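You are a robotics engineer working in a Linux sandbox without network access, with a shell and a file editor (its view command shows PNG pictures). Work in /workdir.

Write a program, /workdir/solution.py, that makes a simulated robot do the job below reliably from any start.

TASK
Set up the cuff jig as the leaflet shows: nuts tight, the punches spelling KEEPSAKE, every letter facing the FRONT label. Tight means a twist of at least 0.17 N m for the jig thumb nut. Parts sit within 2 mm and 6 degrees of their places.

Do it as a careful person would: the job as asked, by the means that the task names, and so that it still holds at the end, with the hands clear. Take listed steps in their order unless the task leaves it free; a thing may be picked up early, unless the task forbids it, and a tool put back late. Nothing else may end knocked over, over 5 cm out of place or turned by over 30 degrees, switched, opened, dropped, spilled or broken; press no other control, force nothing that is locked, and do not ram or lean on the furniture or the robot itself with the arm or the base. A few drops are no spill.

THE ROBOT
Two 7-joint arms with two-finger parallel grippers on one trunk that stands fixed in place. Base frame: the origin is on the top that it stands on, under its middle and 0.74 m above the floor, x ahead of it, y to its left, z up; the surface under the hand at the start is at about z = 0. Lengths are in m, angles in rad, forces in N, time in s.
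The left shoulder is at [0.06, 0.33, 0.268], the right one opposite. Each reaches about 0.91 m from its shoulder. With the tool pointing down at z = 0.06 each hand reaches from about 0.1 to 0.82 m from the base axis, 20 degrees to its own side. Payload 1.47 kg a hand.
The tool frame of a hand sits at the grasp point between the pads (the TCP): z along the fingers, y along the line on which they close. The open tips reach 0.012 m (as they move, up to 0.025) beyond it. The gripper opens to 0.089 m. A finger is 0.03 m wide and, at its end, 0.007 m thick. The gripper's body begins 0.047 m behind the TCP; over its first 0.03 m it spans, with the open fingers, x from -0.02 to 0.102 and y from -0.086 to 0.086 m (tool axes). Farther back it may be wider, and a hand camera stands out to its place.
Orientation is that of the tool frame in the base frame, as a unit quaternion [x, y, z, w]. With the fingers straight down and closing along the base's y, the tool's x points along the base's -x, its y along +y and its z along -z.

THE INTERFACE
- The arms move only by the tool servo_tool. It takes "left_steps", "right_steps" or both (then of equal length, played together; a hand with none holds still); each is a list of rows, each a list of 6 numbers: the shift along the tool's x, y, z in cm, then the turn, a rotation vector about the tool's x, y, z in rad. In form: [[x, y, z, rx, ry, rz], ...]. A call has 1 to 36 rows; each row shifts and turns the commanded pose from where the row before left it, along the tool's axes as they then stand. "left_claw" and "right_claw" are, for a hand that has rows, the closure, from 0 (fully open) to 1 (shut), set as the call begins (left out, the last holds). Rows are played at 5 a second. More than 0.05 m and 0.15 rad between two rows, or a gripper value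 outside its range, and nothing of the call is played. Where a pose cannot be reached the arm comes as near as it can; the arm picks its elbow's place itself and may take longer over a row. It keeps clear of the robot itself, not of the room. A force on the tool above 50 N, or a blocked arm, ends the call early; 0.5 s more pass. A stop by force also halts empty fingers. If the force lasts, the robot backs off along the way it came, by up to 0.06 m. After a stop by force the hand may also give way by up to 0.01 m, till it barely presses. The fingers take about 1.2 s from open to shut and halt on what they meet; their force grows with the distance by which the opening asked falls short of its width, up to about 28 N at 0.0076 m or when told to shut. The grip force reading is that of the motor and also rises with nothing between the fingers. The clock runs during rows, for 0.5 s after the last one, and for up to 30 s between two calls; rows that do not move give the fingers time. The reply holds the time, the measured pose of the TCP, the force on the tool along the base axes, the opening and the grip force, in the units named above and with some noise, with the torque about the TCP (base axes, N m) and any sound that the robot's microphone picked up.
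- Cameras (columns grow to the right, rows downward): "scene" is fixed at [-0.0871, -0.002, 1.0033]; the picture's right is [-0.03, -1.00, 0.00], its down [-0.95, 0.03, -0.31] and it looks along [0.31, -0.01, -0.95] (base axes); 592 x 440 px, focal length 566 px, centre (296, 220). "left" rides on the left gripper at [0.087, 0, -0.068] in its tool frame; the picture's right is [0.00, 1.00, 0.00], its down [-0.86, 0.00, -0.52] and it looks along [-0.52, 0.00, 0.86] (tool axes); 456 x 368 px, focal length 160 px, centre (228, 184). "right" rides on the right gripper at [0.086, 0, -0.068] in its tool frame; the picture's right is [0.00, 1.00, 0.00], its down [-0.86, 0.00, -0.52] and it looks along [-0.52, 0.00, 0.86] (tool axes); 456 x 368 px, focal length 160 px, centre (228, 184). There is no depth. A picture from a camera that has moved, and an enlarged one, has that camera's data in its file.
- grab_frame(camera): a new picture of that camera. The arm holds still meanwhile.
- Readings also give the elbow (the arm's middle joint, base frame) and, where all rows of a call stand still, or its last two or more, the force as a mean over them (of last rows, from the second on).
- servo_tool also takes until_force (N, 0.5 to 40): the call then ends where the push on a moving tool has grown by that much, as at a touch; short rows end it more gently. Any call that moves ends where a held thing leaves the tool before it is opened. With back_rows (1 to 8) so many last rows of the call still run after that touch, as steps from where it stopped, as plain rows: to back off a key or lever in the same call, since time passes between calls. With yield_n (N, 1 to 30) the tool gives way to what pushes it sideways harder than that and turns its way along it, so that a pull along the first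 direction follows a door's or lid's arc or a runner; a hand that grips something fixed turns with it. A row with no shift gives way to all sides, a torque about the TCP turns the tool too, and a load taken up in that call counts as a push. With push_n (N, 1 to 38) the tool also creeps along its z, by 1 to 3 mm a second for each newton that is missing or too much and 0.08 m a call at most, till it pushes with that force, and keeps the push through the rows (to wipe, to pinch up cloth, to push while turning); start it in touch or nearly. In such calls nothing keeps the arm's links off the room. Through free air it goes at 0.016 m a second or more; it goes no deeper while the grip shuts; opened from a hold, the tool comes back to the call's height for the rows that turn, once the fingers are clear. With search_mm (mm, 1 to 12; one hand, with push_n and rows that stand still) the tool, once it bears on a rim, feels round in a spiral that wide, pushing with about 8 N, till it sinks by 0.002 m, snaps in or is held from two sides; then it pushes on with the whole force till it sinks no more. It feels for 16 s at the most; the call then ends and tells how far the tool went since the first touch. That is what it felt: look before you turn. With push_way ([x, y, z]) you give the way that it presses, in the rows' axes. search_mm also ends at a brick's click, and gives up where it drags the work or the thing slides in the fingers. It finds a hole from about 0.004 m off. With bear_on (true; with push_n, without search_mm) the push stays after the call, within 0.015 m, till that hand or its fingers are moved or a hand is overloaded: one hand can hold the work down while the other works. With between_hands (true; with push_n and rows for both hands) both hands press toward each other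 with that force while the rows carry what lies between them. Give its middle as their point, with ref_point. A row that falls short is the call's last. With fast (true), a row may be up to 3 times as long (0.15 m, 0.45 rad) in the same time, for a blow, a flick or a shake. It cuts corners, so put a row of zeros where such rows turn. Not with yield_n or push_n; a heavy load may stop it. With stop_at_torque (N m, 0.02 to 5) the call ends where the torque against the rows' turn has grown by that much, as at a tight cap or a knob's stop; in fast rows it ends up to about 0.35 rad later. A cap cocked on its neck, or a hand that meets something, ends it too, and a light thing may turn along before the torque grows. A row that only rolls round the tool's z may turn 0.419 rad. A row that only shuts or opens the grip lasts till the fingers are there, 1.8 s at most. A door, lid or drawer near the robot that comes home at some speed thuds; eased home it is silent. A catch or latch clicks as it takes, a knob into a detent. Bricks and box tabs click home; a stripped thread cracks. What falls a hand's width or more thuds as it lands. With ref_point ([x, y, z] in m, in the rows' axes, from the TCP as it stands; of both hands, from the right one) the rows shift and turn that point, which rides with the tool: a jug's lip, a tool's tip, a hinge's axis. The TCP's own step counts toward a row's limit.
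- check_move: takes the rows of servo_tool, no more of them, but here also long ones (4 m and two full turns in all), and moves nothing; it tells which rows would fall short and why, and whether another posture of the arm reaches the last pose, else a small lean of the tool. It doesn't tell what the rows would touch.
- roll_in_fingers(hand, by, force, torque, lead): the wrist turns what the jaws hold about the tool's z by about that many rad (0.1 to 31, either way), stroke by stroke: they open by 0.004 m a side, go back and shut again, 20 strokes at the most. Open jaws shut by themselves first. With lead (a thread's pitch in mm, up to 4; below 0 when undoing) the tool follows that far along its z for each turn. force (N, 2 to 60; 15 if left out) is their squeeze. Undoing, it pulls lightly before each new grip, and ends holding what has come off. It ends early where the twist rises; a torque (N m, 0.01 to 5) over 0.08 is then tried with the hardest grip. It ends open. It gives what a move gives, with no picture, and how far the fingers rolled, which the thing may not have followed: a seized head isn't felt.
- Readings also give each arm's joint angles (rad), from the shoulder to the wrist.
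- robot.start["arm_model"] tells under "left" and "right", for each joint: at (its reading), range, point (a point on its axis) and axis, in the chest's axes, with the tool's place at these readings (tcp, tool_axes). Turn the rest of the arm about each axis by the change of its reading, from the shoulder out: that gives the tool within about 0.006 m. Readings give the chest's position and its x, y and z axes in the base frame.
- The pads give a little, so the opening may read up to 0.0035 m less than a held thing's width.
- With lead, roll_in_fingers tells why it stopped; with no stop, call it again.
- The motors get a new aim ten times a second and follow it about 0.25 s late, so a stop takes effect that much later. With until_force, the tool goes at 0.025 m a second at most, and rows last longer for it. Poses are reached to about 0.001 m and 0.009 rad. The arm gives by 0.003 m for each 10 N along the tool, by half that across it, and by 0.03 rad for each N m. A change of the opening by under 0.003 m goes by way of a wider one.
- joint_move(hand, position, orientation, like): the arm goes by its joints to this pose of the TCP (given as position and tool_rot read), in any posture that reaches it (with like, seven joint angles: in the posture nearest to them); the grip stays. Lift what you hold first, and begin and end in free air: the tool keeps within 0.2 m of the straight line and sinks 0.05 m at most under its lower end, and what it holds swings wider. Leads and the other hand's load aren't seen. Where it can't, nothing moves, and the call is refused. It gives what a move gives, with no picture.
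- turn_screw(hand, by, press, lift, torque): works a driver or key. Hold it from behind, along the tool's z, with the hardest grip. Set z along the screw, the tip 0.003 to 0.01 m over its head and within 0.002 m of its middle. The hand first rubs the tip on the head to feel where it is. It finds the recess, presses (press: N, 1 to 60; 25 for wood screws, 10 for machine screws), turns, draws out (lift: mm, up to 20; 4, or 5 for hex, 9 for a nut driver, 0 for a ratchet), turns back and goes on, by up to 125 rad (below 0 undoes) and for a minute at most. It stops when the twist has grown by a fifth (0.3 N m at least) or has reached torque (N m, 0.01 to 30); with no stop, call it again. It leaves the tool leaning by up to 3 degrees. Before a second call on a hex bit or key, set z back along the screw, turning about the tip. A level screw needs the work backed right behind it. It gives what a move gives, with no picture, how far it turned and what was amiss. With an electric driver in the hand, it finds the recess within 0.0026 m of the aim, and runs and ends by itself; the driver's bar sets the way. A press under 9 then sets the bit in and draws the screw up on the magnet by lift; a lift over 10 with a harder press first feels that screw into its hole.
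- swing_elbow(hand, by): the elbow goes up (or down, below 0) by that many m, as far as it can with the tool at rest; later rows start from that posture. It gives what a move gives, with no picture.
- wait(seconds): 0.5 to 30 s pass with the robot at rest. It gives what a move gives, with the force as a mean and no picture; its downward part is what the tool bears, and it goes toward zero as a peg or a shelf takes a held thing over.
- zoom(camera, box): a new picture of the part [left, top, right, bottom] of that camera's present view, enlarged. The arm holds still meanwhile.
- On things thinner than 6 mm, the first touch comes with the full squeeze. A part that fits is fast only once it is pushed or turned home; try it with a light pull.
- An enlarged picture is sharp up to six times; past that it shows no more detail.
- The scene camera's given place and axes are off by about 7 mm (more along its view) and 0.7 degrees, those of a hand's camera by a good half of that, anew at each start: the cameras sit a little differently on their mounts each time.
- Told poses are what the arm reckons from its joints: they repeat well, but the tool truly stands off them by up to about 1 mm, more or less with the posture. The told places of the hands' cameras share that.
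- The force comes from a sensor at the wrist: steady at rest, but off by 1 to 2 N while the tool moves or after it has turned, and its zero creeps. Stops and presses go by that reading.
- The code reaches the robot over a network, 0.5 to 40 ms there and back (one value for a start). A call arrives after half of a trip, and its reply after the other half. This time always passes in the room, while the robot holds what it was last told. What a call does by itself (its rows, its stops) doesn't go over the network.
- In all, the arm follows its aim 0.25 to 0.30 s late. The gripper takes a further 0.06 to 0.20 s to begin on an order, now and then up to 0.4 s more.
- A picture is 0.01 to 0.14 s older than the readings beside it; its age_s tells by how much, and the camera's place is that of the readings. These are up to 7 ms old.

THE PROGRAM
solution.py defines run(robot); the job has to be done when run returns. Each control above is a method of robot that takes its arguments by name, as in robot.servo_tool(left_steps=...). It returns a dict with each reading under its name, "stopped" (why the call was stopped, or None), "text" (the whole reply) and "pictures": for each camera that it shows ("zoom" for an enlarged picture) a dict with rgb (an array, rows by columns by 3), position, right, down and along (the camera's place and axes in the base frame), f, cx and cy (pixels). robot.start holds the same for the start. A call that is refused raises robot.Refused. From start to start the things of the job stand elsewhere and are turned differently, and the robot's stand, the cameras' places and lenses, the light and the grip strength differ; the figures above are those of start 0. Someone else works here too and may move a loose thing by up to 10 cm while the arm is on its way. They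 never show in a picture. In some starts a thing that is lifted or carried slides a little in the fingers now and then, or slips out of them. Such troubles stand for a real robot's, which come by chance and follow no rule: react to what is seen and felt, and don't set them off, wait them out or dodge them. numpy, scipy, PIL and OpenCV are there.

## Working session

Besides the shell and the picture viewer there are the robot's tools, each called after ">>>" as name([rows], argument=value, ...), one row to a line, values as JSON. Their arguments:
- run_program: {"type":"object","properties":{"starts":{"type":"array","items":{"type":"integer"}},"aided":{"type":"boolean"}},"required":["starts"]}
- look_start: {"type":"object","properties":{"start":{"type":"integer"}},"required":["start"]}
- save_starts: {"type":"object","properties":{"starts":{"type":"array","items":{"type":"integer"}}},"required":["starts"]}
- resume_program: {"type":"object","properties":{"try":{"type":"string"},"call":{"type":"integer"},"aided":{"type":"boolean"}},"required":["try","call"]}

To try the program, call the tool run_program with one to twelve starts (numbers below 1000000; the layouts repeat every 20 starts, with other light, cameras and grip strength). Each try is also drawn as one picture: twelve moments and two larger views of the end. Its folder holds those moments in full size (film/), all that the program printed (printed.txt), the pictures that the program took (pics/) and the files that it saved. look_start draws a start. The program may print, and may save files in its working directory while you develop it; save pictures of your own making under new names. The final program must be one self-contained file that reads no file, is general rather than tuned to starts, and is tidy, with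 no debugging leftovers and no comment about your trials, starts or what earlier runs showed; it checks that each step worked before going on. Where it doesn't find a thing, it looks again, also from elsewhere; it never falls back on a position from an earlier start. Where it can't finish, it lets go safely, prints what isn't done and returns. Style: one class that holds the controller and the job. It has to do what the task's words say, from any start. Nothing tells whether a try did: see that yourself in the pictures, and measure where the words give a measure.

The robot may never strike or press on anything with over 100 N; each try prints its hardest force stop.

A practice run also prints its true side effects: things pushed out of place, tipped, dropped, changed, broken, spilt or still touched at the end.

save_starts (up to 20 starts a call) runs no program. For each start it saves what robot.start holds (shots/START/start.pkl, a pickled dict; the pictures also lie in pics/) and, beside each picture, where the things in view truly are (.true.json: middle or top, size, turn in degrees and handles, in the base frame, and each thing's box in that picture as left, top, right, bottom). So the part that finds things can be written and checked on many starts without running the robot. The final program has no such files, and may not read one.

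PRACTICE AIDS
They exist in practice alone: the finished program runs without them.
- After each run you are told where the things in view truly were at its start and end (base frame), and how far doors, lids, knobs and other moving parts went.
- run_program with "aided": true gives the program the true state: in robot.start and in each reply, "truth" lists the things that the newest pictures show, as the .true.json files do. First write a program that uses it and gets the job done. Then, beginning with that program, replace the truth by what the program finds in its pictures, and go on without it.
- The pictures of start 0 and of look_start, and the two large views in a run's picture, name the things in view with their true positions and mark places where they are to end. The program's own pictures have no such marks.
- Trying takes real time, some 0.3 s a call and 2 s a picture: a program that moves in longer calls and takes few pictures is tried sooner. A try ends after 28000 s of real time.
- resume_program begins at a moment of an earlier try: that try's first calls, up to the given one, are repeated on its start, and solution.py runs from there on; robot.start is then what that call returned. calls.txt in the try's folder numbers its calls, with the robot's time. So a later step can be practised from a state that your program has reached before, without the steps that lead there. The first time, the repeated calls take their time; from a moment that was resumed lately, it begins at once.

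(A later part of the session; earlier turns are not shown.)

```bash
cd /workdir && cat src/a_geo.py src/b_vis.py
```

```text
"""Set up the cuff jig: blank, guide bar, two tight thumb nuts, punches that spell KEEPSAKE.

Lengths are in mm, turns in degrees, poses are 4x4 matrices in the base frame.  Things are
found by matching the edges of their shapes in pictures of the working hand's camera.
"""
from functools import cache
from itertools import chain, combinations, islice, product
from types import SimpleNamespace as Record

import cv2
import numpy as np
from numpy.linalg import inv, norm
from scipy.optimize import least_squares
from scipy.spatial.transform import Rotation

WORD = "KEEPSAKE"
TWIST = 0.25  # N m, safely over the 0.17 N m that counts as tight
UP = np.array([0.0, 0.0, 1.0])
SIDES = (-1, 1)


# ---------------------------------------------------------------- poses

def frame(shift=(0, 0, 0), turn=(0, 0, 0)):
    """Pose, or stack of poses, from a shift and a rotation vector."""
    shift, turn = np.broadcast_arrays(np.asarray(shift, float), np.radians(turn))
    pose = np.tile(np.eye(4), shift.shape[:-1] + (1, 1))
    axes = Rotation.from_rotvec(turn.reshape(-1, 3).copy()).as_matrix()
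    pose[..., :3, :3] = axes.reshape(shift.shape + (3,))
    pose[..., :3, 3] = shift
    return pose


def yawed(degrees):
    return frame(turn=np.multiply.outer(degrees, UP))


def raised(pose, height):
    return frame(UP * height) @ pose


def placed(pose, points):
    """Points (n x 3) given in a pose's frame, for one pose or a stack."""
    return np.asarray(points, float) @ pose[..., :3, :3].swapaxes(-1, -2) + pose[..., None, :3, 3]


def turn_of(pose):
    return Rotation.from_matrix(pose[..., :3, :3]).as_rotvec(degrees=True)


def apart(a, b):
    """Distance and angle between two poses."""
    return norm(a[..., :3, 3] - b[..., :3, 3], axis=-1), norm(turn_of(inv(a) @ b), axis=-1)


def unit(vectors):
    return vectors / (norm(vectors, axis=-1, keepdims=True) + 1e-12)


def along(start, end):
    """Frame at start with its x towards end and its y level."""
    pose = frame(start)
    x = unit(np.subtract(end, start))
    y = unit(np.cross(UP + [0, 1e-6, 0], x))
    pose[..., :3, :3] = np.stack([x, y, np.cross(x, y)], -1)
    return pose


def downward(position, yaw, pitch=0):
    """Tool pose with the fingers down; a positive pitch turns the camera more downward."""
    return frame(position, UP * yaw) @ frame(turn=[0, 180 + pitch, 0])


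# ---------------------------------------------------------------- shapes

def line(a, b, step=3.0):
    """Samples (point, direction) of a straight edge."""
    a, b = np.array(a, float), np.array(b, float)
    count = int(np.clip(norm(b - a) / step, 3, 24))
    share = (np.arange(count)[:, None] + 1) / (count + 1)
    return np.c_[a + share * (b - a), np.tile(unit(b - a), (count, 1))]


def loop(corners, step=3.0):
    return np.vstack([line(a, b, step) for a, b in zip(corners, np.roll(corners, 1, 0))])


def square(x, half_x, half_y, z):
    return np.array([[x + i * half_x, j * half_y, z] for i, j in ((-1, -1), (1, -1), (1, 1), (-1, 1))])


def circle(x, radius, z):
    angle = np.linspace(0, 2 * np.pi, int(8 + 2 * radius), endpoint=False)
    cos, sin, zero = np.cos(angle), np.sin(angle), 0 * angle
    return np.c_[x + radius * cos, radius * sin, z + zero, -sin, cos, zero]


def corners_of(box):
    return np.array(list(product(*box)))


def edges_of(box):
    return [(a, b) for a, b in combinations(corners_of(box), 2) if np.sum(a != b) == 1]


def skin(box, step=3.0):
    """Points all over the faces of a box."""
    axes = [np.linspace(low, high, int((high - low) / step) + 2) for low, high in box]
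    grid = np.stack(np.meshgrid(*axes), -1).reshape(-1, 3)
    return grid[(grid[..., None] == np.array(box)).any((1, 2))]


def as_boxes(rows):
    return np.sort(np.array(rows, float).reshape(-1, 3, 2))


def make_shape(colour, boxes=(), rounds=(), marks=(), step=3.0):
    """A solid of boxes (x0, x1, y0, y1, z0, z1) and upright cylinders (x, radius, z0, z1)."""
    boxes = as_boxes(boxes)
    edges = [line(a, b, step) for box in boxes for a, b in edges_of(box)]
    edges += [circle(x, radius, z) for x, radius, *ends in rounds for z in ends]
    points = [skin(box) for box in boxes]
    points += [circle(x, radius, z)[:, :3] for x, radius, *ends in rounds for z in np.linspace(*ends, 8)]
    points = np.vstack(points + [mark[:, :3] for mark in marks])
    return Record(colour=colour, boxes=boxes, rounds=rounds, edges=np.vstack(edges + list(marks)),
                  points=points, bounds=np.c_[points.min(0), points.max(0)])


# The jig's x runs along the word, its y away from the FRONT label, its z up from its foot.
STUDS = (-92, 92)
SLOTS = 14 * (np.arange(len(WORD)) - 3.5)
RACK_STANDS = frame(list(product((-51, -17, 17, 51), (-30, 30), [39])))
JIG = make_shape(
    "steel",
    [(-107.6, 107.6, -29.5, 29.5, 0, 17.5), (-76, 76, -6.7, 6.7, 17.4, 27)]
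    + [(76 * s, 81 * s, -12.5, 12.5, 17.4, 31) for s in SIDES]
    + [(64 * s, 76 * s, 8.75 * t, 12.5 * t, 17.4, 31) for s in SIDES for t in SIDES],
    [(x, 10, 17.5, 33.5) for x in STUDS] + [(x, 3, 33.5, 66) for x in STUDS],
    [circle(x, 2, 67) for x in STUDS])
RACK = make_shape("wood", [(-74.2, 74.2, -53.2, 53.2, 0, 22)])
BLANK = make_shape("copper", [(-75, 75, -8, 8, -1, 1)])
BAR = make_shape(
    "blue", [(-106, 106, -13, 13, -10, 10)],
    marks=[circle(x, 3.7, 10 * s) for x in STUDS for s in SIDES]
    + [loop(square(x, 5.35, 5.35, -10)) for x in SLOTS]
    + [loop(square(x, 6.7, 6.5, 10)) for x in SLOTS])
NUT = make_shape("brass", rounds=[(0, 12, -2, 7), (0, 7, -7, -2)],
                 marks=[circle(0, 3, 7 * s) for s in SIDES])
PUNCH = make_shape(
    "dark", [(-4.9, 4.9, -4.9, 4.9, -26.8, 35)], step=2.0,
    marks=[loop(square(0, 3.3, 3.3, -35))]
    + [line(a, b) for a, b in zip(square(0, 3.3, 3.3, -35), square(0, 4.9, 4.9, -26.8))])


def fingertip(opening):
    """How far the finger tips reach beyond the TCP."""
    return np.sqrt(55 ** 2 - (opening / 2 - 8.935) ** 2) - 30.04


def hand_boxes(opening):
    """The hand in its tool frame: finger plates, their backs, links, body and, last, the camera."""
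    half, tip = opening / 2, fingertip(opening)
    return as_boxes(
        [(-16, 16, s * half, s * (half + 7), tip - 60, tip) for s in SIDES]
        + [(-11, 11, s * half, s * (half + 15), tip - 60, tip - 11) for s in SIDES]
        + [(-16, 16, s * half, s * max(half + 42, 64), -60, tip - 45) for s in SIDES]
        + [(-40, 42, -72, 72, -140, -46), (-48, 48, -48, 48, -260, -140), (30, 120, -25, 25, -160, -52)])


def finger_shape(opening):
    """Edges of the finger plates that the hand's own camera sees."""
    ends = [((15, 1.5, -1.6), (15, 7, -1.6), 0.7), ((15, 7.55, -2), (15, 7.7, -16), 1.5),
            ((-14, 0.35, -1), (14, 0.35, -1), 2), ((-14, 0, -1), (-14, -0.5, -30), 2)]
    corner = np.array([0, opening / 2, fingertip(opening)])
    edges = [line((corner + a) * [1, s, 1], (corner + b) * [1, s, 1], step) for a, b, step in ends for s in SIDES]
    return make_shape("dark", marks=edges)


# The camera's nominal place in the tool frame; its axes are right, down and along the view.
MOUNT = frame([86.6, 0, -67.4], [0, -31.165, 0]) @ yawed(90)


def blocked(points, eye, boxes, rounds=(), slack=0.2):
    """Which points are hidden from the eye by the solids, each shrunk by the slack."""
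    ray = eye - points
    ray = np.where(abs(ray) < 1e-9, 1e-9, ray)
    hidden = np.zeros(len(points), bool)
    for box in boxes:
        a, b = (box[:, 0] + slack - points) / ray, (box[:, 1] - slack - points) / ray
        hidden |= np.minimum(a, b).max(1).clip(0) < np.maximum(a, b).min(1).clip(max=1)
    for x, radius, low, high in rounds:
        offset, length = points[:, :2] - [x, 0], (ray[:, :2] ** 2).sum(1)
        middle = -(offset * ray[:, :2]).sum(1) / length
        spread = np.sqrt((middle ** 2 - ((offset ** 2).sum(1) - (radius - slack) ** 2) / length).clip(0))
        a, b = (low + slack - points[:, 2]) / ray[:, 2], (high - slack - points[:, 2]) / ray[:, 2]
        enter = np.maximum(middle - spread, np.minimum(a, b)).clip(0)
        hidden |= enter < np.minimum(middle + spread, np.maximum(a, b))
    return hidden


def screened(points, eye, scene):
    """Which points are hidden from the eye by any (shape, pose) of the scene."""
    hidden = np.zeros(len(points), bool)
    for shape, pose in scene:
        local = placed(inv(pose), np.vstack([points, eye]))
        hidden |= blocked(local[:-1], local[-1], shape.boxes, shape.rounds)
    return hidden


def distance_to(boxes, points):
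    """Distance of points (... x 3) from the nearest box; negative inside."""
    result = np.full(points.shape[:-1], np.inf)
    for box in boxes:
        beyond = abs(points - box.mean(1)) - np.ptp(box, axis=1) / 2
        result = np.minimum(result, beyond.max(-1))
    return result


# ---------------------------------------------------------------- pictures

DIRECTIONS = 12


def make_shot(picture, tool, mount, opening, grey):
    """A picture with its camera's pose, the log of its balanced colours and the hand's outline."""
    rgb = cv2.GaussianBlur(np.float32(picture["rgb"] / grey), (0, 0), 0.8)
    shot = Record(rgb=rgb, log=np.log(rgb + 12), tool=tool, camera=tool @ mount, opening=opening,
                  f=picture["f"], centre=np.array([picture["cx"], picture["cy"]]) - 0.5, maps={})
    clear = np.zeros(rgb.shape[:2], np.uint8)
    clear[3:-3, 3:-3] = 1
    for box in hand_boxes(opening)[:7]:
        outline = project(shot, placed(tool, corners_of(box + [[-1, 1], [0, 0], [0, 1]])))
        cv2.fillConvexPoly(clear, cv2.convexHull(np.int32(outline.clip(-9999, 9999))), 0)
    shot.clear = clear
    return shot


def project(shot, points):
    seen = (points - shot.camera[:3, 3]) @ shot.camera[:3, :3]
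    return shot.f * seen[..., :2] / seen[..., 2:].clip(5) + shot.centre


def rays(shot, pixels):
    flat = (pixels - shot.centre) / shot.f
    return unit(np.concatenate([flat, np.ones_like(flat[..., :1])], -1) @ shot.camera[:3, :3].T)


def on_level(shot, pixels, height):
    eye, ray = shot.camera[:3, 3], rays(shot, pixels)
    return eye + ray * (height - eye[2]) / ray[..., 2:].clip(max=-0.05)


def cell(shot, pixels):
    """Row and column indices; what lies outside the picture gets its border."""
    rows, columns = shot.clear.shape
    index = np.rint(pixels).clip(0, [columns - 1, rows - 1]).astype(int)
    return index[..., 1], index[..., 0]


def sample(image, pixels):
    return cv2.remap(image, np.float32(pixels), None, cv2.INTER_LINEAR, borderMode=cv2.BORDER_REPLICATE)


def in_sight(shot, points, scene):
    """Which points are in the picture and hidden neither by the hand nor by a (shape, pose)."""
    return (shot.clear[cell(shot, project(shot, points))] > 0) & ~screened(points, shot.camera[:3, 3], scene)


def ramp(value, low, high):
    return ((value - low) / (high - low)).clip(0, 1)


def colour_map(shot, colour):
    """How well each pixel suits a material, from 0 to 1."""
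    if colour not in shot.maps:
        red, green, blue = np.moveaxis(shot.log, -1, 0)
        warm, yellow = red - green, green - blue
        if colour == "dark":
            size = int(26 * shot.f / shot.camera[2, 3]) | 1
            disc = cv2.getStructuringElement(cv2.MORPH_RECT, (size, size))
            fit = ramp(cv2.morphologyEx(red.copy(), cv2.MORPH_BLACKHAT, disc), 0.1, 0.4) * ramp(warm, -0.3, -0.2)
        else:
            fit = {"steel": ramp(abs(red - blue), 0.45, 0.3),
                   "wood": ramp(yellow, 0.15, 0.3) * ramp(warm, 0.45, 0.35),
                   "blue": ramp(warm, -0.15, -0.35),
                   "brass": ramp(yellow - warm, 0.3, 0.5) * ramp(warm, -0.2, -0.1),
                   "copper": np.maximum(ramp(warm - yellow / 2, 0.04, 0.14) * ramp(yellow, -0.05, 0.05),
                                        0.7 * ramp(shot.rgb[..., 0], 190, 220))}[colour]
        shot.maps[colour] = fit * shot.clear
    return shot.maps[colour]


def edge_map(shot):
    """For each direction, how near each pixel is to an edge that runs that way."""
    if "edges" not in shot.maps:
        smooth = cv2.GaussianBlur(shot.log, (0, 0), 0.7) * 1000
        dx, dy = (cv2.Sobel(smooth, -1, i, 1 - i, scale=1 / 8) for i in (1, 0))
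        size = np.hypot(dx, dy)
        floor = max(16, 2.5 * np.median(size.max(2)))
        edge = cv2.Canny(np.int16(dx), np.int16(dy), floor, 2 * floor, L2gradient=True) > 0
        angle = np.arctan2((2 * dx * dy).sum(2), (dx * dx - dy * dy).sum(2)) / 2 + np.pi / 2
        layers = []
        for way in np.arange(DIRECTIONS) * np.pi / DIRECTIONS:
            match = edge & (abs(np.sin(angle - way)) < 0.28)
            layers.append(cv2.distanceTransform(np.uint8(~match), cv2.DIST_L2, 3))
        shot.maps["edges"] = 1 / (1 + (np.array(layers) / max(2, 0.8 * shot.f / shot.camera[2, 3])) ** 2)
    return shot.maps["edges"]


def outline_of(shape):
    """Few edge samples of a shape's main body, each with the normals of its two faces."""
    rows = []
    for a, b in edges_of(shape.boxes[0]) if len(shape.boxes) else []:
        normals = [axis * np.sign(a - shape.boxes[0].mean(1)) for axis in np.eye(3)[a == b]]
        if norm(b - a) > 5:
            rows += [np.r_[row, *normals] for row in line(a, b, np.sqrt(norm(b - a)) * 1.3)]
    for x, radius, low, high in shape.rounds if shape is NUT else []:
        for z, side in ((low, -1), (high, 1)):
            rows += [np.r_[row, UP * side, row[4], -row[3], 0] for row in circle(x, radius, z)[::2]]
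    return np.array(rows)


def tint(shape, poses, shots):
    """Colour fit along the middle of a shape, less that on its worse side, for a stack of poses."""
    size = np.ptp(shape.bounds, axis=1)
    middle = shape.boxes[0].mean(1) if len(shape.boxes) else np.zeros(3)
    core = placed(poses, middle + np.outer(np.linspace(-0.4, 0.4, 7), np.diag(size)[size.argmax()]))
    fit, count = 0, 1
    for shot in shots:
        aside = unit(np.cross(core[:, -1] - core[:, 0], core[:, 3] - shot.camera[:3, 3])) * (0.7 * size[1] + 3)
        where = cell(shot, project(shot, core + np.multiply.outer([0, -1, 1], aside[:, None])))
        fit = fit + colour_map(shot, shape.colour)[where].sum(-1)
        count = count + shot.clear[where].sum(-1)
    inside, *beside = fit / count
    return inside if shape is JIG else (inside - 0.5 * np.max(beside, 0)).clip(0)


def coppery(pose, shot):
    """The share of a blank at this pose that shows copper's own colour rather than glare."""
    red, green, blue = shot.log[cell(shot, project(shot, placed(pose, line([-75, 0, 1], [75, 0, 1])[:, :3])))].T
    return np.mean((red - green - (green - blue) / 2 > 0.07) & (green - blue > 0.1))


def rate(shape, poses, shots):
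    """Rough agreement of a stack of poses with the pictures, from 0 to 1."""
    rows = outline_of(shape)
    fit, count = 0, 0
    for shot in shots:
        seen = inv(shot.camera) @ poses
        points = placed(seen, rows[:, :3])
        way, first, second = (rows[:, i:i + 3] @ seen[:, :3, :3].swapaxes(1, 2) for i in (3, 6, 9))
        first, second = (first * points).sum(-1) < 0, (second * points).sum(-1) < 0
        weight = (first ^ second) + 0.4 * (first & second)
        flat = points[..., :2] / points[..., 2:].clip(5)
        way = way[..., :2] - flat * way[..., 2:]
        layer = np.rint(np.arctan2(way[..., 1], way[..., 0]) / np.pi * DIRECTIONS).astype(int) % DIRECTIONS
        where = cell(shot, flat * shot.f + shot.centre)
        fit = fit + (weight * np.where(shot.clear[where], edge_map(shot)[(layer, *where)], 0.35)).sum(1)
        count = count + weight.sum(1)
    return fit / count * (0.5 + 0.5 * tint(shape, poses, shots))


def segments(shot, colour):
    """End pixels of the straight edges that border on a material."""
    found = [np.zeros((0, 2, 2))]
    for channel in (0, 2):
        image = np.uint8(ramp(shot.log[..., channel], 2.8, 5.6) * 255)
        lines = cv2.createLineSegmentDetector(quant=1.0).detect(image)[0]
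        if lines is not None:
            found.append(lines.reshape(-1, 2, 2))
    ends = np.concatenate(found)
    near = cv2.dilate(colour_map(shot, colour), np.ones((7, 7)))
    ends = ends[near[cell(shot, ends.mean(1))] > 0.4]
    return ends[np.argsort(-norm(ends[:, 1] - ends[:, 0], axis=1))[:120]]


def edge_guesses(shape, shots, floor):
    """Poses that put a long edge of a boxy shape on a straight edge in the pictures."""
    size = np.ptp(shape.boxes[0], axis=1)
    found = [(shot, segments(shot, shape.colour)) for shot in shots]
    lines = [on_level(shot, ends, floor + size.min()) for shot, ends in found]
    for (one, ends), (other, others) in combinations(found, 2):
        eye, ray, sight = one.camera[:3, 3], rays(one, ends), rays(other, others)
        normal = unit(np.cross(sight[:, 0], sight[:, 1]))
        depth = (normal @ (other.camera[:3, 3] - eye))[:, None, None] / (np.einsum("jk,iek->jie", normal, ray) + 1e-9)
        points = eye + depth[..., None] * ray
        miss = norm(project(other, points.mean(2)) - others.mean(1)[:, None], axis=-1)
        lines.append(points[miss < 0.4 * norm(others[:, 1] - others[:, 0], axis=1)[:, None]])
    lines = np.concatenate(lines)
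    share = norm(lines[:, 1] - lines[:, 0], axis=1) / size.max()
    sound = (share > 0.3) & (share < 1.2) & (abs(lines[..., 2] - floor - 55) < 70).all(1)
    lines = lines[sound][np.argsort(abs(share[sound] - 1))[:250]]
    lines = np.concatenate([lines, lines[:, ::-1]])
    if not len(lines):
        return np.zeros((0, 4, 4))
    rails = [edge for edge in edges_of(shape.boxes[0]) if norm(edge[1] - edge[0]) > size.max() - 1]
    rails = np.array([rails[0], rails[0][::-1]] if shape is PUNCH else rails)
    rolls = range(0, 360, 15) if size[1] < 1.5 * size.min() else (-20, 0, 20) if shape is BLANK else [0]
    rolls = frame(turn=np.outer(rolls, [1, 0, 0]))
    mates = (rolls[:, None] @ inv(along(rails[:, 0], rails[:, 1]))).reshape(-1, 4, 4)
    return (along(lines[:, 0], lines[:, 1])[:, None] @ mates).reshape(-1, 4, 4)


def blob_guesses(shape, shots, floor):
    """Poses of a small round shape, at any lean and height, behind each patch of its colour."""
    leans = [lean * np.array([np.cos(a), np.sin(a), 0]) for lean in (45, 90, 135) for a in np.arange(12) * np.pi / 6]
    turns, places = frame(turn=leans + [[0, 0, 0], [180, 0, 0]]), [np.zeros((0, 3))]
    for shot in shots:
        patches = np.uint8(colour_map(shot, shape.colour) > 0.5)
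        _, _, stats, middles = cv2.connectedComponentsWithStats(patches)
        area = stats[1:, cv2.CC_STAT_AREA] * (shot.camera[2, 3] / shot.f) ** 2
        for height in range(0, 80, 7) if len(shots) > 1 else [9]:
            places.append(on_level(shot, middles[1:][(area > 80) & (area < 1800)], floor + height))
    return (frame(np.vstack(places))[:, None] @ turns).reshape(-1, 4, 4)


def distinct(poses, scores, count, distance, angle):
    """Indices of the best poses that differ from each other."""
    order, kept = np.argsort(-scores), []
    while len(order) and len(kept) < count:
        kept.append(order[0])
        shift, turn = apart(poses[order[0]], poses[order])
        order = order[(shift > distance) | (turn > angle)]
    return kept


def nudged(poses, steps, axes):
    """Poses shifted, and turned about their own origins, by steps given in the axes."""
    moved = frame(turn=steps[..., 3:] @ axes.T) @ poses
    moved[..., :3, 3] = poses[..., :3, 3] + steps[..., :3] @ axes.T
    return moved


def climb(shape, poses, shots, spread, axes=np.eye(3), tries=40, rounds=5):
    """Improve each pose by ever smaller random steps; returns poses and their scores."""
    random, rows = np.random.default_rng(0), np.arange(len(poses))
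    for scale in 0.65 ** np.arange(rounds):
        steps = random.normal(size=(len(poses), tries, 6)) * spread * scale
        steps *= random.random(steps.shape) < 0.6
        steps[:, 0] = 0
        tried = nudged(poses[:, None], steps, axes)
        scores = rate(shape, tried.reshape(-1, 4, 4), shots).reshape(-1, tries)
        poses = tried[rows, scores.argmax(1)]
    return poses, scores.max(1)


def measure(shot, shape, pose, reach, scene=()):
    """Look across each visible edge of a shape, about reach mm far, for the edge in the picture."""
    eye = shot.camera[:3, 3]
    rows, own_eye = [shape.edges], placed(inv(pose), [eye])[0]
    for x, radius, low, high in shape.rounds:
        towards = own_eye[:2] - [x, 0]
        for side in SIDES:
            angle = np.arctan2(towards[1], towards[0]) + side * np.arccos(min(radius / norm(towards), 1))
            foot = [x + radius * np.cos(angle), radius * np.sin(angle)]
            rows.append(line(foot + [low], foot + [high]))
    rows = np.vstack(rows)
    points, way = placed(pose, rows[:, :3]), rows[:, 3:] @ pose[:3, :3].T
    visible = in_sight(shot, points, [(shape, pose), *scene])
    visible &= norm(np.cross(unit(points - eye), way), axis=1) > 0.25
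    points, way = points[visible], way[visible]
    if not len(points):
        return Record(points=points, normals=points, offsets=np.zeros(0), found=np.zeros(0, bool))
    pixels = project(shot, points)
    run = unit(project(shot, points + 0.1 * way) - pixels)
    across = run[:, ::-1] * [-1, 1]
    size = (points - eye) @ shot.camera[:3, 2] / shot.f
    width = max(reach / np.median(size), 1.5)
    steps = np.arange(-int(2.5 * width) - 2, int(2.5 * width) + 3)
    comb = pixels[:, None] + across[:, None] * steps[:, None]
    profile = np.mean([sample(shot.rgb, comb + k * run[:, None]) for k in range(-2, 3)], 0)
    slope, steps = norm(profile[:, 2:] - profile[:, :-2], axis=2), steps[2:-2]
    left, here, right = slope[:, :-2], slope[:, 1:-1], slope[:, 2:]
    peak = (here >= left) & (here > right) & (here > 4 + 0.04 * profile[:, 2:-2].mean(2))
    best = np.arange(len(points)), (peak * np.sqrt(here) * np.exp(-0.5 * (steps / width) ** 2)).argmax(1)
    fine = 0.5 * (left - right)[best] / (left - 2 * here + right)[best].clip(max=-1e-6)
    normals = np.c_[across, -(across * (pixels - shot.centre)).sum(1) / shot.f] @ shot.camera[:3, :3].T
    return Record(points=points, normals=normals, offsets=(steps[best[1]] + fine.clip(-1, 1)) * size, found=peak[best])


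def leverage(edges, origin, axes):
    """How a small shift and turn about the origin moves each measured edge."""
    return np.c_[edges.normals @ axes, np.radians(np.cross(edges.points - origin, edges.normals)) @ axes]


def robust_step(slopes, offsets, reach, leeway, so_far):
    """Least squares that discounts stray edges and keeps the total step near its leeway."""
    step, stiffness = np.zeros(len(so_far)), (max(reach, 0.6) / np.asarray(leeway, float)) ** 2
    for scale in np.geomspace(1, 0.35, 8) * reach:
        weight = 1 / (1 + ((offsets - slopes @ step) / scale) ** 2)
        step = np.linalg.solve(slopes.T @ (slopes * weight[:, None]) + np.diag(stiffness),
                               slopes.T @ (weight * offsets) - stiffness * so_far)
    return step


def fit(members, pose, shots, leeway=(9, 9, 9, 9, 9, 9), axes=np.eye(3), scene=(), reach=2.0):
    """Fit a rigid group of (shape, pose in the group); returns its pose and the share of edges met."""
    total = np.zeros(6)
    for reach in np.geomspace(reach, 0.4, 6):
        group = [(shape, pose @ place) for shape, place in members]
        edges = [measure(shot, *member, reach, [*group, *scene]) for shot in shots for member in group]
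        found = np.concatenate([e.found for e in edges])
        slopes = np.vstack([leverage(e, pose[:3, 3], axes) for e in edges])[found]
        offsets = np.concatenate([e.offsets for e in edges])[found]
        step = robust_step(slopes, offsets, reach, leeway, total)
        pose, total = nudged(pose, step, axes), total + step
    return pose, np.sum(abs(offsets - slopes @ step) < 0.5) / max(len(found), 25)


def detect(shape, shots, floor, allowed=None, count=12):
    """The likeliest rough poses of a shape anywhere in the pictures, best first, with scores."""
    poses = (blob_guesses if shape is NUT else edge_guesses)(shape, shots, floor)
    tints = tint(shape, poses, shots)
    poses = poses[np.argsort(-tints)[:min(12000, np.sum(tints > 0.25))]]
    poses = poses[allowed(poses)] if allowed and len(poses) else poses
    if not len(poses):
        return poses, np.zeros(0)
    scores = np.concatenate([rate(shape, poses[i:i + 2000], shots) for i in range(0, len(poses), 2000)])
    turn = np.degrees(3 / np.ptp(shape.bounds))
    spread = np.array([2, 2, 2, turn, turn, turn]) * ([1, 1, 0.5, 0, 0, 1] if len(shots) == 1 else 1)
    poses, scores = climb(shape, poses[distinct(poses, scores, 40, 3, 20)], shots, spread)
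    scores = scores * allowed(poses) if allowed else scores
    best = [i for i in distinct(poses, scores, count, 3, 20) if scores[i] > 0.2]
    return poses[best], scores[best]


def fit_mount(shots, guesses, scene=()):
    """The camera's true place on the hand and the jig's pose, from views of the jig and the fingers."""
    corners = corners_of(JIG.boxes[0])
    wanted = [project(shot, placed(guess, corners)) for shot, guess in zip(shots, guesses)]

    def adopt(x):
        mount = nudged(MOUNT, x[:6], np.eye(3))
        for shot in shots:
            shot.camera = shot.tool @ mount
        return mount, nudged(guesses[0], x[6:], np.eye(3))

    def misses(x):
        points = placed(adopt(x)[1], corners)
        return np.r_[np.ravel([project(shot, points) for shot in shots]) - np.ravel(wanted), x / leeway]

    leeway = np.array([4, 4, 4, 0.7, 0.7, 0.7, 20, 20, 20, 0.15, 0.15, 5])
    total = least_squares(misses, np.zeros(12)).x
    for reach in np.geomspace(2, 0.4, 10):
        (mount, jig), slopes, offsets = adopt(total), [], []
        for shot in shots:
            on_jig = measure(shot, JIG, jig, reach, [(shape, jig @ place) for shape, place in scene])
            whole = Record(**{**vars(shot), "clear": np.pad(np.ones_like(shot.clear)[3:-3, 3:-3], 3)})
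            on_hand = measure(whole, finger_shape(shot.opening), shot.tool, 1.5 * reach)
            for edges, moves in ((on_jig, 1), (on_hand, 0)):
                slopes.append(np.c_[-leverage(edges, shot.camera[:3, 3], shot.tool[:3, :3]),
                                    moves * leverage(edges, jig[:3, 3], np.eye(3))][edges.found])
                offsets.append(edges.offsets[edges.found])
        total += robust_step(np.vstack(slopes), np.concatenate(offsets), reach, leeway, total)
    return adopt(total)


def patch(shot, pose, half_x, half_y):
    """Brightness of a flat piece of surface seen square on, at 4 pixels a mm."""
    x, y = np.meshgrid(np.arange(-half_x, half_x + 0.1, 0.25), np.arange(half_y, -half_y - 0.1, -0.25))
    return sample(shot.rgb, project(shot, placed(pose, np.dstack([x, y, 0 * x])))).mean(2)


def glyph(strokes):
    image = np.zeros((35, 35), np.uint8)
    lines = [np.int32((np.reshape(stroke, (-1, 2)) * [4, -4] + 17) * 16) for stroke in strokes]
    return cv2.GaussianBlur(np.float32(cv2.polylines(image, lines, False, 255, 4, cv2.LINE_AA, 4)), (0, 0), 1.5)


GLYPHS = {
    "K": glyph([(-2, -2.8, -2, 2.8), (2, 2.8, -1.2, 0, 2.3, -2.8)]),
    "E": glyph([(1.9, 2.75, -1.6, 2.75, -1.6, -2.75, 1.9, -2.75), (-1.6, 0.1, 1.6, 0.1)]),
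    "P": glyph([(-1.7, -2.8, -1.7, 2.75, 1, 2.75, 2.1, 1.9, 2.1, 0.6, 1, -0.3, -1.7, -0.3)]),
    "S": glyph([(1.6, 2.5, 0, 2.9, -1.5, 2.3, -1.7, 1, 0, 0.1, 1.8, -0.9, 1.6, -2.3, 0, -2.9, -1.8, -2.4)]),
    "A": glyph([(-2.5, -2.8, 0, 2.8, 2.5, -2.8), (-1.7, -1.5, 1.7, -1.5)])}
LETTER_FACES = frame([[0, 0, 35], [0, -5, 26.3]], [[0, 0, 0], [90, 0, 0]])


def read_punch(pose, shots, scene=()):
    """(match, letter, pose): the pose is turned so that the punch's lettered side is its -y."""
    readings = []
    for turned in pose @ yawed(np.arange(4) * 90):
        match, weight = np.zeros(len(GLYPHS)), 0.02
        for shot, face in product(shots, turned @ LETTER_FACES):
            eye, corners = shot.camera[:3, 3], placed(face, square(0, 3, 3, 0))
            facing = unit(eye - face[:3, 3]) @ face[:3, 2]
            if facing > 0.2 and in_sight(shot, corners, scene).all():
                seen = patch(shot, face, 5.25, 5.25)
                found = [cv2.matchTemplate(seen, g, cv2.TM_CCOEFF_NORMED).max() for g in GLYPHS.values()]
                match += facing * np.array(found) * ramp(seen[6:-6, 6:-6].std(), 1.5, 4)
                weight += facing
        readings += [(value / weight, letter, turned) for letter, value in zip(GLYPHS, match)]
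    return max(readings, key=lambda reading: reading[0])
```

```bash
cd /workdir && cat src/c_plan.py; sed -n 1,380p src/d_job.py
```

```text
# ---------------------------------------------------------------- grasps and room

def handling(shape, closings, spots, depths, offsets, **traits):
    """Give a shape its grasps (tool poses in its frame); each choice comes with a cost.

    closings: (turn of the closing axis from y, width); spots: points held; depths: how far the
    finger tips pass the spot; offsets: how far the spot is from the middle of the pads.
    """
    rows = np.array([[*turn, *spot, pitch, -offset, 0, depth - fingertip(width), width,
                      spots[spot] + depths[depth] + offsets[offset]]
                     for (turn, width), spot, pitch, depth, offset
                     in product(closings, spots, range(0, 360, 15), depths, offsets)])
    poses = frame(rows[:, 3:6], rows[:, :3]) @ frame(turn=np.outer(rows[:, 6], [0, 1, 0])) @ frame(rows[:, 7:10])
    hull = np.vstack([line(a, b, 8)[:, :3] for a, b in edges_of(shape.bounds)])
    roomy = distance_to(hand_boxes(30)[6:], placed(inv(poses), hull)).min(1) > 6
    vars(shape).update(traits, grasps=poses[roomy], widths=rows[roomy, 10], costs=rows[roomy, 11])


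def turns(*vectors):
    return frame(turn=vectors)


# entry: how deep a part goes into its seat; short: how far above it the part may be let go;
# alike: turns that change nothing; mistakes: poses that pictures confuse; stances: ways to
# stand it on the mat, the most useful first.
handling(BLANK, [(UP * yaw, 16) for yaw in (0, 180)],
         {(x, 0, 0): abs(x) / 20 for x in (0, -20, 20, -40, 40)}, {5: 0, 1.9: 1}, {0: 0},
         entry=4.0, short=1.3, alike=yawed([0, 180]), mistakes=frame([[0, 0, -2], [0, 0, 2]]),
         stances=[turns([0, 0, 0])])
handling(BAR, [(UP * yaw, 26) for yaw in (0, 180)] + [((90 * s, 0, 0), 20) for s in SIDES],
         {(x, 0, 0): abs(x) / 20 for x in range(-80, 81, 20)}, {5: 0, 1: 0.7, -3: 2}, {0: 0},
         entry=33.0, short=2.5, alike=yawed([0, 180]), mistakes=turns([180, 0, 0], [90, 0, 0], [-90, 0, 0]),
         stances=[turns([0, 0, 0]), turns([0, 90, 0], [0, -90, 0]), turns([180, 0, 0], [90, 0, 0], [-90, 0, 0])])
handling(NUT, [(UP * yaw, 23.4) for yaw in range(0, 360, 15)],
         {(0, 0, 2.5): 0}, {6: 0, 3: 0.5, 0: 1.5}, {0: 0, -6: 0.5, 6: 0.5},
         entry=7.0, short=3.0, alike=yawed(np.arange(0, 360, 30)), mistakes=frame([[0, 0, 5]], [180, 0, 0]),
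         stances=[turns([0, 0, 0]), frame(turn=[90, 0, 0]) @ yawed(np.arange(0, 360, 30)), turns([180, 0, 0])])
handling(PUNCH, [(UP * yaw, 10) for yaw in range(0, 360, 90)],
         {(0, 0, 25): 0, (0, 0, 10): 0.6, (0, 0, -5): 1.5}, {10: 0, 4: 0.5, 0.5: 1, -2: 2.5}, {0: 0, -10: 0.3, 10: 0.3},
         entry=25.0, short=6.0, alike=yawed([0]), mistakes=frame([[0, 0, 8.2]], [180, 0, 0]),
         stances=[frame(turn=[90, 0, 0]) @ yawed([0, 90, 180, 270])])

FINGER_GAP = 4.5
MAP_CORNER, MAP_SIZE = np.array([-100, -850]), np.array([1000, 1600])


def map_cell(points):
    """Indices into a map of the table, which has cells of 1 mm."""
    index = (np.rint(points[..., :2]).astype(int) - MAP_CORNER).clip(0, MAP_SIZE - 1)
    return index[..., 0], index[..., 1]


def headroom(heights, poses, points):
    """How far the points, given in the poses' frames, stay above a height map."""
    where = placed(poses, points)
    return (where[..., 2] - heights[map_cell(where)]).min()


def hand_skin(width):
    """Points on the fingers, from shut on a part to opened round it, and on the rest of the hand."""
    shut, opened = hand_boxes(width), hand_boxes(min(width + 2 * FINGER_GAP, 89))
    boxes = np.stack([np.minimum(shut, opened)[..., 0], np.maximum(shut, opened)[..., 1]], -1)
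    return np.vstack([skin(box, 4) for box in boxes[:4]]), np.vstack([skin(box, 12) for box in boxes[4:]])


def backed(tool, distance):
    """The tool drawn upward in the plane of its pads."""
    return frame(distance * unit(UP - tool[2, 1] * tool[:3, 1])) @ tool


def levelled(pose, axes, limit=6):
    """The pose with those of its axes that are nearly level made level."""
    for axis in axes:
        slope = np.degrees(np.arcsin(pose[2, axis].clip(-1, 1)))
        if abs(slope) < limit:
            pose = nudged(pose, np.r_[0, 0, 0, slope * unit(np.cross(UP, pose[:3, axis]))], np.eye(3))
    return pose


def make_thing(name, shape, seat=None, letter=None):
    return Record(name=name, shape=shape, pose=None, seat=seat and frame(seat), letter=letter, mounted=False, tight=False)


class CuffJigJob:
    """The controller and the job.  One arm works at a time while the other is raised out of the way."""

    def __init__(self, robot):
        self.robot, self.state, self.hand = robot, robot.start, None
        self.arms = robot.start["arm_model"]
        self.chest = frame(1000 * np.array(self.state["chest position"]))
        self.chest[:3, :3] = np.transpose(self.state["chest axes"])
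        self.shoulders = {hand: placed(self.chest, 1000 * np.array(arm["point"]))[0] for hand, arm in self.arms.items()}
        self.offsets = {hand: 1000 * np.array(self.state[hand + "_position"])
                        - self.tool_behind(self.state["pictures"][hand])[:3, 3] for hand in self.arms}
        self.mounts, self.grey, self.floor = {}, 1.0, 5.0
        self.ground, self.room = np.zeros(MAP_SIZE, np.float32), np.zeros(MAP_SIZE, np.float32)
        self.blocked_poses = []
        self.jig, self.rack = make_thing("jig", JIG), make_thing("rack", RACK)
        self.blank, self.bar = make_thing("blank", BLANK, (0, 0, 28)), make_thing("guide bar", BAR, (0, 0, 44))
        self.nuts = [make_thing(side + " nut", NUT, (x, 0, 67)) for side, x in zip(("left", "right"), STUDS)]
        self.punches = [make_thing(f"punch {i + 1} ({letter})", PUNCH, (x, 0, 64), letter)
                        for i, (letter, x) in enumerate(zip(WORD, SLOTS))]
        self.parts = [self.blank, self.bar, *self.nuts, *self.punches]

    # ------------------------------------------------------------ arm

    @property
    def tool(self):
        turn = Rotation.from_quat(self.state[self.hand + "_tool_rot"]).as_rotvec(degrees=True)
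        return frame(1000 * np.array(self.state[self.hand + "_position"]), turn)

    @property
    def opening(self):
        return 1000 * self.state[self.hand + "_gripper_width"]

    @property
    def joints(self):
        return np.array(self.state[self.hand + "_joint angles"])

    def bearing(self, point):
        x, y = point[:2] - self.shoulders[self.hand][:2]
        return np.degrees(np.arctan2(y, x))

    def forward(self, joints):
        """The tool's pose at these joint angles, and the joints' axes and points."""
        arm = self.arms[self.hand]
        axes, points = np.array(arm["axis"]), 1000 * np.array(arm["point"])
        links = [self.chest]
        for link in frame(points, np.degrees(axes * (joints - arm["at"])[:, None])) @ frame(-points):
            links.append(links[-1] @ link)
        end = frame(1000 * np.array(arm["tcp"]))
        end[:3, :3] = np.transpose(arm["tool_axes"])
        links = np.array(links[1:])
        return links[-1] @ end, np.einsum("ijk,ik->ij", links[:, :3, :3], axes), placed(links, points[:, None])[:, 0]

    def posture(self, pose):
        """Joint angles with an upright elbow for a tool pose, and how far they stay from trouble (rad)."""
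        arm = self.arms[self.hand]
        joints = np.array([arm["axis"][0][2] * np.radians(self.bearing(pose[:3, 3])), 0, 0, 2, 0, 1.14, 0])
        now, axes, _ = self.forward(joints)
        twist = inv(now) @ pose
        joints[6] = np.arctan2(twist[1, 0] - twist[0, 1], twist[0, 0] + twist[1, 1]) * (axes[6] @ now[:3, 2])
        for _ in range(25):
            now, axes, points = self.forward(joints)
            miss = np.r_[pose[:3, 3] - now[:3, 3], 200 * np.radians(turn_of(pose @ inv(now)))]
            if norm(miss) < 0.5:
                joints[6] = (joints[6] + np.pi) % (2 * np.pi) - np.pi
                low, high = np.transpose(arm["range"])
                spare = np.minimum(joints - low, high - joints) - [0, 0, 0, 0, 0.2, 0.1, 0.2]
                return joints, min(spare.min(), joints[3] - 0.5, joints[5] - 0.1)
            slopes = np.c_[np.cross(axes, now[:3, 3] - points), 200 * axes].T * [1, 1, 0, 1, 1, 1, 1]
            step = slopes.T @ np.linalg.solve(slopes @ slopes.T + 50 * np.eye(6), miss)
            joints = joints + step / max(1, 2 * abs(step).max())
        return joints, -1.0

    def servo(self, path, opening=None, pace=35.0, **guards):
        """Take the tool through the poses at pace mm a row; True if nothing stopped it."""
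        rows, at = [], self.tool
        for goal in path:
            distance, angle = apart(at, goal)
            count = int(max(distance / pace, angle / 7)) + 1
            shift, turn = (goal[:3, 3] - at[:3, 3]) / count, turn_of(inv(at) @ goal) / count
            for _ in range(count):
                rows.append(np.r_[shift @ at[:3, :3] / 10, np.radians(turn)].tolist())
                at = frame(shift) @ at @ frame(turn=turn)
        rows = rows or [[0.0] * 6]
        if opening is not None:
            guards[self.hand + "_claw"] = float(np.clip(1 - opening / 89, 0, 1))
        for first in range(0, len(rows), 36):
            self.state = self.robot.servo_tool(**{self.hand + "_steps": rows[first:first + 36]}, **guards)
            if self.state["stopped"]:
                return False
        return True

    def grip(self, opening):
        self.servo([], opening)

    def settle(self, goal, within=0.4):
        """Go to a nearby pose and take out what the joints' friction leaves."""
        for _ in range(4):
            distance, angle = apart(self.tool, goal)
            if distance < within and angle < within or not self.servo([goal], pace=15):
                break

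    def swing(self, pose, joints):
        try:
            self.state = self.robot.joint_move(
                hand=self.hand, position=(pose[:3, 3] / 1000).tolist(), like=joints.tolist(),
                orientation=Rotation.from_matrix(pose[:3, :3]).as_quat().tolist())
        except self.robot.Refused:
            return False
        return not self.state["stopped"]

    def route(self, goal, points, margin, without=None):
        """Poses on the joints' way to above a goal, high enough for points that ride with the tool."""
        heights = self.relief(margin, without)
        path = np.array([self.forward(joints)[0] for joints in np.linspace(self.joints, self.posture(goal)[0], 25)])
        path[0], path[-1] = self.tool, goal
        own = np.linspace(path[0, 2, 3], path[-1, 2, 3], len(path))
        path[:, 2, 3] = 0
        path[:, 2, 3] = own.clip(margin - headroom(heights, path, points))
        return path

    def travel(self, goal):
        """Bring the hand to a pose, or as low over it as is safe; False if the arm can't."""
        path = self.route(goal, np.vstack(hand_skin(self.opening)), 30)
        joints, spare = self.posture(path[-1])
        if spare < 0.03:
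            return False
        if apart(self.tool, path[0])[0] > 3:
            self.servo(path[:1])
        return self.swing(path[-1], joints)

    def use(self, hand):
        """Raise the other arm out of the way and go on with this one."""
        if hand == self.hand:
            return
        self.hand = "left" if hand == "right" else "right"
        self.withdraw()
        twist = self.joints[2]
        joints = np.array([0.45 - twist, 0, twist, 0.35, 0, 1.9, self.joints[6]])
        if not self.swing(self.forward(joints)[0], joints):
            raise RuntimeError(f"the {self.hand} arm can't be raised out of the way")
        self.hand = hand

    def withdraw(self):
        if self.tool[2, 3] < 230:
            self.servo([raised(self.tool, 250 - self.tool[2, 3])])

    # ------------------------------------------------------------ what is known of the table

    def scene(self, *without):
        """(shape, pose) of the things whose places are known."""
        return [(thing.shape, thing.pose) for thing in [self.jig, self.rack, *self.parts]
                if thing.pose is not None and not any(thing is other for other in without)]

    def relief(self, margin, without=None):
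        """Height map of the table, the robot's columns and the known things, widened by a margin."""
        heights = self.ground.copy()
        columns = [shoulder + circle(0, 65, 50)[:, :3] for shoulder in self.shoulders.values()]
        points = np.vstack(columns + [placed(pose, shape.points) for shape, pose in self.scene(without)])
        np.maximum.at(heights, map_cell(points), points[:, 2])
        heights = cv2.morphologyEx(heights, cv2.MORPH_CLOSE, np.ones((5, 5)))
        return cv2.dilate(heights, np.ones((2 * margin + 1,) * 2))

    def assembly(self, thing):
        """A thing and the parts mounted on it."""
        return [thing] + [part for part in self.parts if part.mounted and thing is self.jig]

    def shift(self, thing, pose):
        for part in self.assembly(thing)[1:]:
            part.pose = pose @ inv(thing.pose) @ part.pose
        thing.pose = pose

    # ------------------------------------------------------------ looking

    @staticmethod
    def tool_behind(picture):
        axes = Rotation.from_matrix(np.c_[picture["right"], picture["down"], picture["along"]])
        return frame(1000 * np.array(picture["position"]), axes.as_rotvec(degrees=True)) @ inv(MOUNT)

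    def photograph(self, points, margin=12):
        """An enlarged picture, from where the hand is, of the points and a margin round them."""
        mount, full = self.mounts.get(self.hand, MOUNT), self.robot.start["pictures"][self.hand]
        size = np.array(full["rgb"].shape[1::-1])
        view = Record(camera=self.tool @ mount, f=full["f"], centre=size / 2)
        pixels = project(view, points[:, None] + margin * square(0, 1, 1, 0)).reshape(-1, 2).clip(0, size)
        half = size / 2 * np.clip((np.ptp(pixels, axis=0) / size).max(), 1 / 5, 1)
        middle = ((pixels.min(0) + pixels.max(0)) / 2).clip(half, size - half)
        box = np.rint(np.r_[middle - half, middle + half]).astype(int).tolist()
        picture = self.robot.zoom(camera=self.hand, box=box)["pictures"]["zoom"]
        tool = frame(self.offsets[self.hand]) @ self.tool_behind(picture)
        return make_shot(picture, tool, mount, self.opening, self.grey)

    def close_ups(self, shape, poses):
        """Pictures that show a shape at all of the poses: one for each half if it is long."""
        corners = corners_of(shape.bounds)
        halves = [corners.clip([0, -99, -99]), corners.clip(None, [0, 99, 99])] if corners.max() > 50 else [corners]
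        return [self.photograph(placed(np.array(poses), half).reshape(-1, 3)) for half in halves]

    def views(self, centre, yaws=None, height=135, pitch=0):
        """Turn the camera round a point; yields at each view that the arm reaches."""
        out = (centre - self.shoulders[self.hand]) * [1, 1, 0]
        position = centre + UP * height + unit(out) * (np.clip(norm(out), 225, 680) - norm(out))
        for yaw in self.bearing(centre) - np.array([300, 180, 60]) if yaws is None else yaws:
            if self.travel(downward(position, yaw, pitch)):
                yield

    def orbit(self, centre, radius):
        ring = np.vstack([centre + circle(0, radius, 0)[:, :3], centre + UP * 40, centre - UP * 40])
        return [self.photograph(ring, 0) for _ in self.views(centre)]

    def overviews(self):
        """Pairs of wide pictures of the table, from one place after another."""
        for x, y in ((340, -110), (360, -300), (360, 120)):
            centre = np.array([x, y, self.floor])
            yaws = self.bearing(centre) - np.array([40, 220])
            yield [self.photograph(centre + square(0, 230, 420, 0)) for _ in self.views(centre, yaws, 335, 20)]

    def calibrate(self):
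        """Measure how the camera sits on the hand, from views of the jig and the open fingers."""
        pose, shots, guesses = self.jig.pose, [], []
        members = [(thing.shape, inv(pose) @ thing.pose) for thing in self.assembly(self.jig)]
        for _ in self.views(pose[:3, 3] + UP * 25, turn_of(pose)[2] + np.arange(4) * 90):
            fingers = placed(self.tool, finger_shape(self.opening).points)
            shot = self.photograph(np.vstack([placed(pose, corners_of(JIG.bounds)), fingers]), 4)
            found, scores = climb(JIG, np.array([pose] * 16), [shot], np.array([6, 6, 5, 0, 0, 1.5]), tries=60)
            guess, quality = fit(members, found[scores.argmax()], [shot], (9, 9, 9, 0.7, 0.7, 3))
            if quality > 0.42:
                shots.append(shot)
                guesses.append(guess)
        if len(shots) < 3:
            return False
        self.mounts[self.hand], pose = fit_mount(shots, guesses, members)
        self.shift(self.jig, levelled(pose, (0, 1)))
        return True

    def find_front(self):
        """Turn the jig's frame so that the lettered label is on its -y side."""
        print_strength = {0: 0.045, 180: 0.045}
        for yaw in print_strength:
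            face = self.jig.pose @ yawed(yaw) @ frame([0, -30, 9], [90, 0, 0])
            facing = np.degrees(np.arctan2(face[1, 2], face[0, 2]))
            for _ in self.views(self.jig.pose[:3, 3], facing + np.array([180, 155, 205])):
                shade = np.log(patch(self.photograph(placed(face, square(0, 20, 5, 0))), face, 18, 3).mean(0) + 12)
                print_strength[yaw] = (shade - cv2.GaussianBlur(shade[None], (0, 0), 10)[0]).std()
                break
        if max(print_strength.values()) < 1.5 * min(print_strength.values()):
            raise RuntimeError("the FRONT label was not found")
        self.jig.pose = self.jig.pose @ yawed(max(print_strength, key=print_strength.get))

    def map_table(self, shots):
        """Note the board, the bare parts of its mat, and the leaflet that rises behind it."""
        x, y = np.indices(MAP_SIZE // 2) * 2 + MAP_CORNER[:, None, None]
        grid, ring = np.dstack([x, y, 0 * x + self.floor]), placed(self.jig.pose, loop(square(0, 125, 50, 0))[:, :3])
        votes = np.zeros(x.shape)
        for shot in shots:
            tone = shot.log - np.median(shot.log[cell(shot, project(shot, ring))], 0)
            plain = np.ptp(tone, axis=2) < 0.2
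            where = cell(shot, project(shot, grid))
            votes += np.where(plain & (abs(tone[..., 1]) < 0.45), 1, -1.5)[where] * shot.clear[where]
            paper = (np.ptp(tone, axis=2) < 0.25) & (tone[..., 1] > 0.1)
            for ends in on_level(shot, segments(shot, "wood"), 0):
                away = unit(np.cross(UP, ends[1] - ends[0]))
                behind = away @ (ends[0] - self.jig.pose[:3, 3])
                away, foot = away * np.sign(behind), np.linspace(*ends, 400)
                beyond = cell(shot, project(shot, foot + 8 * away))
                if norm(ends[1] - ends[0]) > 100 and abs(behind) > 150 and away[0] > 0.7 and paper[beyond].mean() > 0.6:
                    slope = (foot + np.multiply.outer(np.arange(0, 190), away + 1.45 * UP)[:, None]).reshape(-1, 3)
                    np.maximum.at(self.ground, map_cell(slope), slope[:, 2])
        bare = cv2.morphologyEx(np.uint8(votes > 0), cv2.MORPH_OPEN, np.ones((5, 5))).repeat(2, 0).repeat(2, 1)
        labels = cv2.connectedComponents(bare)[1]
        mat = np.uint8(labels == 1 + np.bincount(labels[map_cell(ring)], minlength=2)[1:].argmax())
        if mat.any():
            self.room = cv2.distanceTransform(mat, cv2.DIST_L2, 3)
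            board = cv2.fillConvexPoly(0 * mat, cv2.convexHull(cv2.findNonZero(mat)), 1)
            self.ground = np.maximum(self.ground, np.float32(self.floor) * cv2.dilate(board, np.ones((11, 11))))

    def vacant(self, thing):
        """A test of poses for a thing: its core is above the table and inside no other thing."""
        size = np.ptp(thing.shape.bounds, axis=1)
        core = np.outer(np.linspace(-0.35, 0.35, 7), np.diag(size)[size.argmax()]) + thing.shape.bounds.mean(1)

        def test(poses):
            points = placed(poses, core)
            free = points[..., 2].min(1) > -3
            for shape, pose in self.scene(*self.assembly(thing)):
                if not (thing.shape is PUNCH and (shape is RACK or shape is BAR)):
                    solid = shape.boxes if len(shape.boxes) else [shape.bounds]
                    free &= (distance_to(solid, placed(inv(pose), points)) < -1).sum(1) < 2
            return free
        return test

    def recognise(self, thing, guesses, shots):
        """The pose of a thing, from rough guesses and pictures from several sides, or None."""
        shape, others = thing.shape, self.scene(*self.assembly(thing))
        members, leeway = [(shape, np.eye(4))], (9,) * 6
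        if thing.seat is None:
            members += [(part.shape, inv(thing.pose) @ part.pose) for part in self.assembly(thing)[1:]]
            guesses = [levelled(guess, (0, 1), 30) for guess in guesses]
            before = self.jig.pose if thing.pose is None else thing.pose
            guesses = [raised(guess, self.floor - guess[2, 3]) @ yawed(180 * (guess[:3, 0] @ before[:3, 0] < 0))
                       for guess in guesses]
            leeway = (9, 9, 1, 0.02, 0.02, 9)
        fits = [fit(members, guess, shots, leeway, scene=others) for guess in guesses]
        fits = sorted(fits, key=lambda result: -result[1])[:3 if shape is PUNCH else 1]
        if thing.seat is not None:
            fits += [fit(members, pose @ mistake, shots, scene=others) for pose, _ in fits for mistake in shape.mistakes]
        for pose, quality in sorted(fits, key=lambda result: -result[1]):
            if quality < 0.45 or not self.vacant(thing)(pose[None])[0]:
                continue
            if shape is PUNCH:
                match, letter, pose = read_punch(pose, shots, others)
                if match > 0.68 and letter == thing.letter:
                    return pose
            elif shape is NUT:
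                return levelled(pose @ yawed(np.degrees(np.arctan2(pose[2, 1], pose[2, 0]))), (0, 2))
            elif shape is not BLANK:
                return levelled(pose, (1, 2), 2)
            elif max(coppery(pose, shot) for shot in shots) > 0.3:
                return levelled(pose @ frame(turn=[180 * (pose[2, 2] < 0), 0, 0]), (1,))
        return None

    def inspect(self, thing, centre):
        """Look for a thing round a point, from several sides; returns its pose or None."""
        shape = thing.shape
        shots = self.orbit(centre, np.ptp(shape.bounds) / 2 + (45 if shape is PUNCH or shape is NUT else 20))
        if len(shots) < 2:
            return None
        guesses = list(detect(shape, shots, self.floor, self.vacant(thing), 5)[0])
        if guesses and shape is BAR:
            slots = placed(guesses[0], square(0, 18, 5, 0))
            shots += [self.photograph(slots) for _ in self.views(guesses[0][:3, 3], height=70, pitch=15)]
        pose = self.recognise(thing, guesses + [thing.pose] * (thing.pose is not None), shots)
        if guesses and shape is PUNCH and pose is None:
            for end in placed(guesses[0], np.outer(SIDES, UP * 35)):
                x, y, _ = guesses[0][:3, 3] - end
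                shots += [self.photograph(end[None], 20) for _ in self.views(end, [np.degrees(np.arctan2(y, x))], 60)]
            pose = self.recognise(thing, guesses, shots)
        return pose

    def places_to_look(self, thing, shots):
        """Where a thing was last known, what wide pictures suggest, and then the table bit by bit."""
        if thing.pose is not None:
            yield thing.pose[:3, 3]
        for wide in chain([shots], islice(self.overviews(), 2)):
            poses, scores = detect(thing.shape, wide, self.floor, self.vacant(thing), 40) if wide else ([], [])
            if len(poses):
                yield from poses[distinct(poses, scores, 3, 60, 360), :3, 3]
        grid = np.array(list(product((150, 270, 390, 510), range(-540, 380, 130), [self.floor + 15])))
        last = (self.jig if thing.pose is None else thing).pose
        yield from grid[np.argsort(norm(grid - last[:3, 3], axis=1))[:14]]

    def locate(self, thing, shots=()):
        """Find a thing wherever it is now."""
        for centre in self.places_to_look(thing, shots):
            pose = self.inspect(thing, centre)
            if pose is not None and norm((pose[:3, 3] - centre)[:2]) > 40:
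                self.shift(thing, pose)
                pose = self.inspect(thing, pose[:3, 3])
            if pose is not None:
                return self.shift(thing, pose)
        raise RuntimeError(f"the {thing.name} was not found")

    def track(self, thing, shots, load=()):
        """A thing's pose in pictures from one place, or None if it is not where it was."""
        group = self.assembly(thing)
        members = [(member.shape, inv(thing.pose) @ member.pose) for member in group]
        lean = 2 if thing.shape is PUNCH else 0.05
        pose, quality = fit(members, thing.pose, shots, (1, 1, 0.2, lean, lean, 2), scene=[*self.scene(*group), *load])
        return pose if quality > 0.42 and apart(pose, thing.pose)[0] < 4 else None

    def read_rack(self):
        """Find the punches that stand in the rack and share them out by their letters."""
        waiting = [punch for punch in self.punches if not punch.mounted]
        for punch in waiting:
            punch.pose = None
        stands = self.rack.pose @ RACK_STANDS
        tops = placed(stands, np.outer(SIDES, UP * 35)).reshape(-1, 3)
        shots = [self.photograph(tops) for _ in self.views(tops.mean(0))]
        for stand in sorted(stands, key=lambda stand: apart(stand, self.jig.pose)[0]):
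            poses, scores = climb(PUNCH, np.array([stand] * 8), shots, np.array([2, 2, 0.3, 4, 4, 3]))
            pose, quality = fit([(PUNCH, np.eye(4))], poses[scores.argmax()], shots, scene=self.scene(), reach=1)
```

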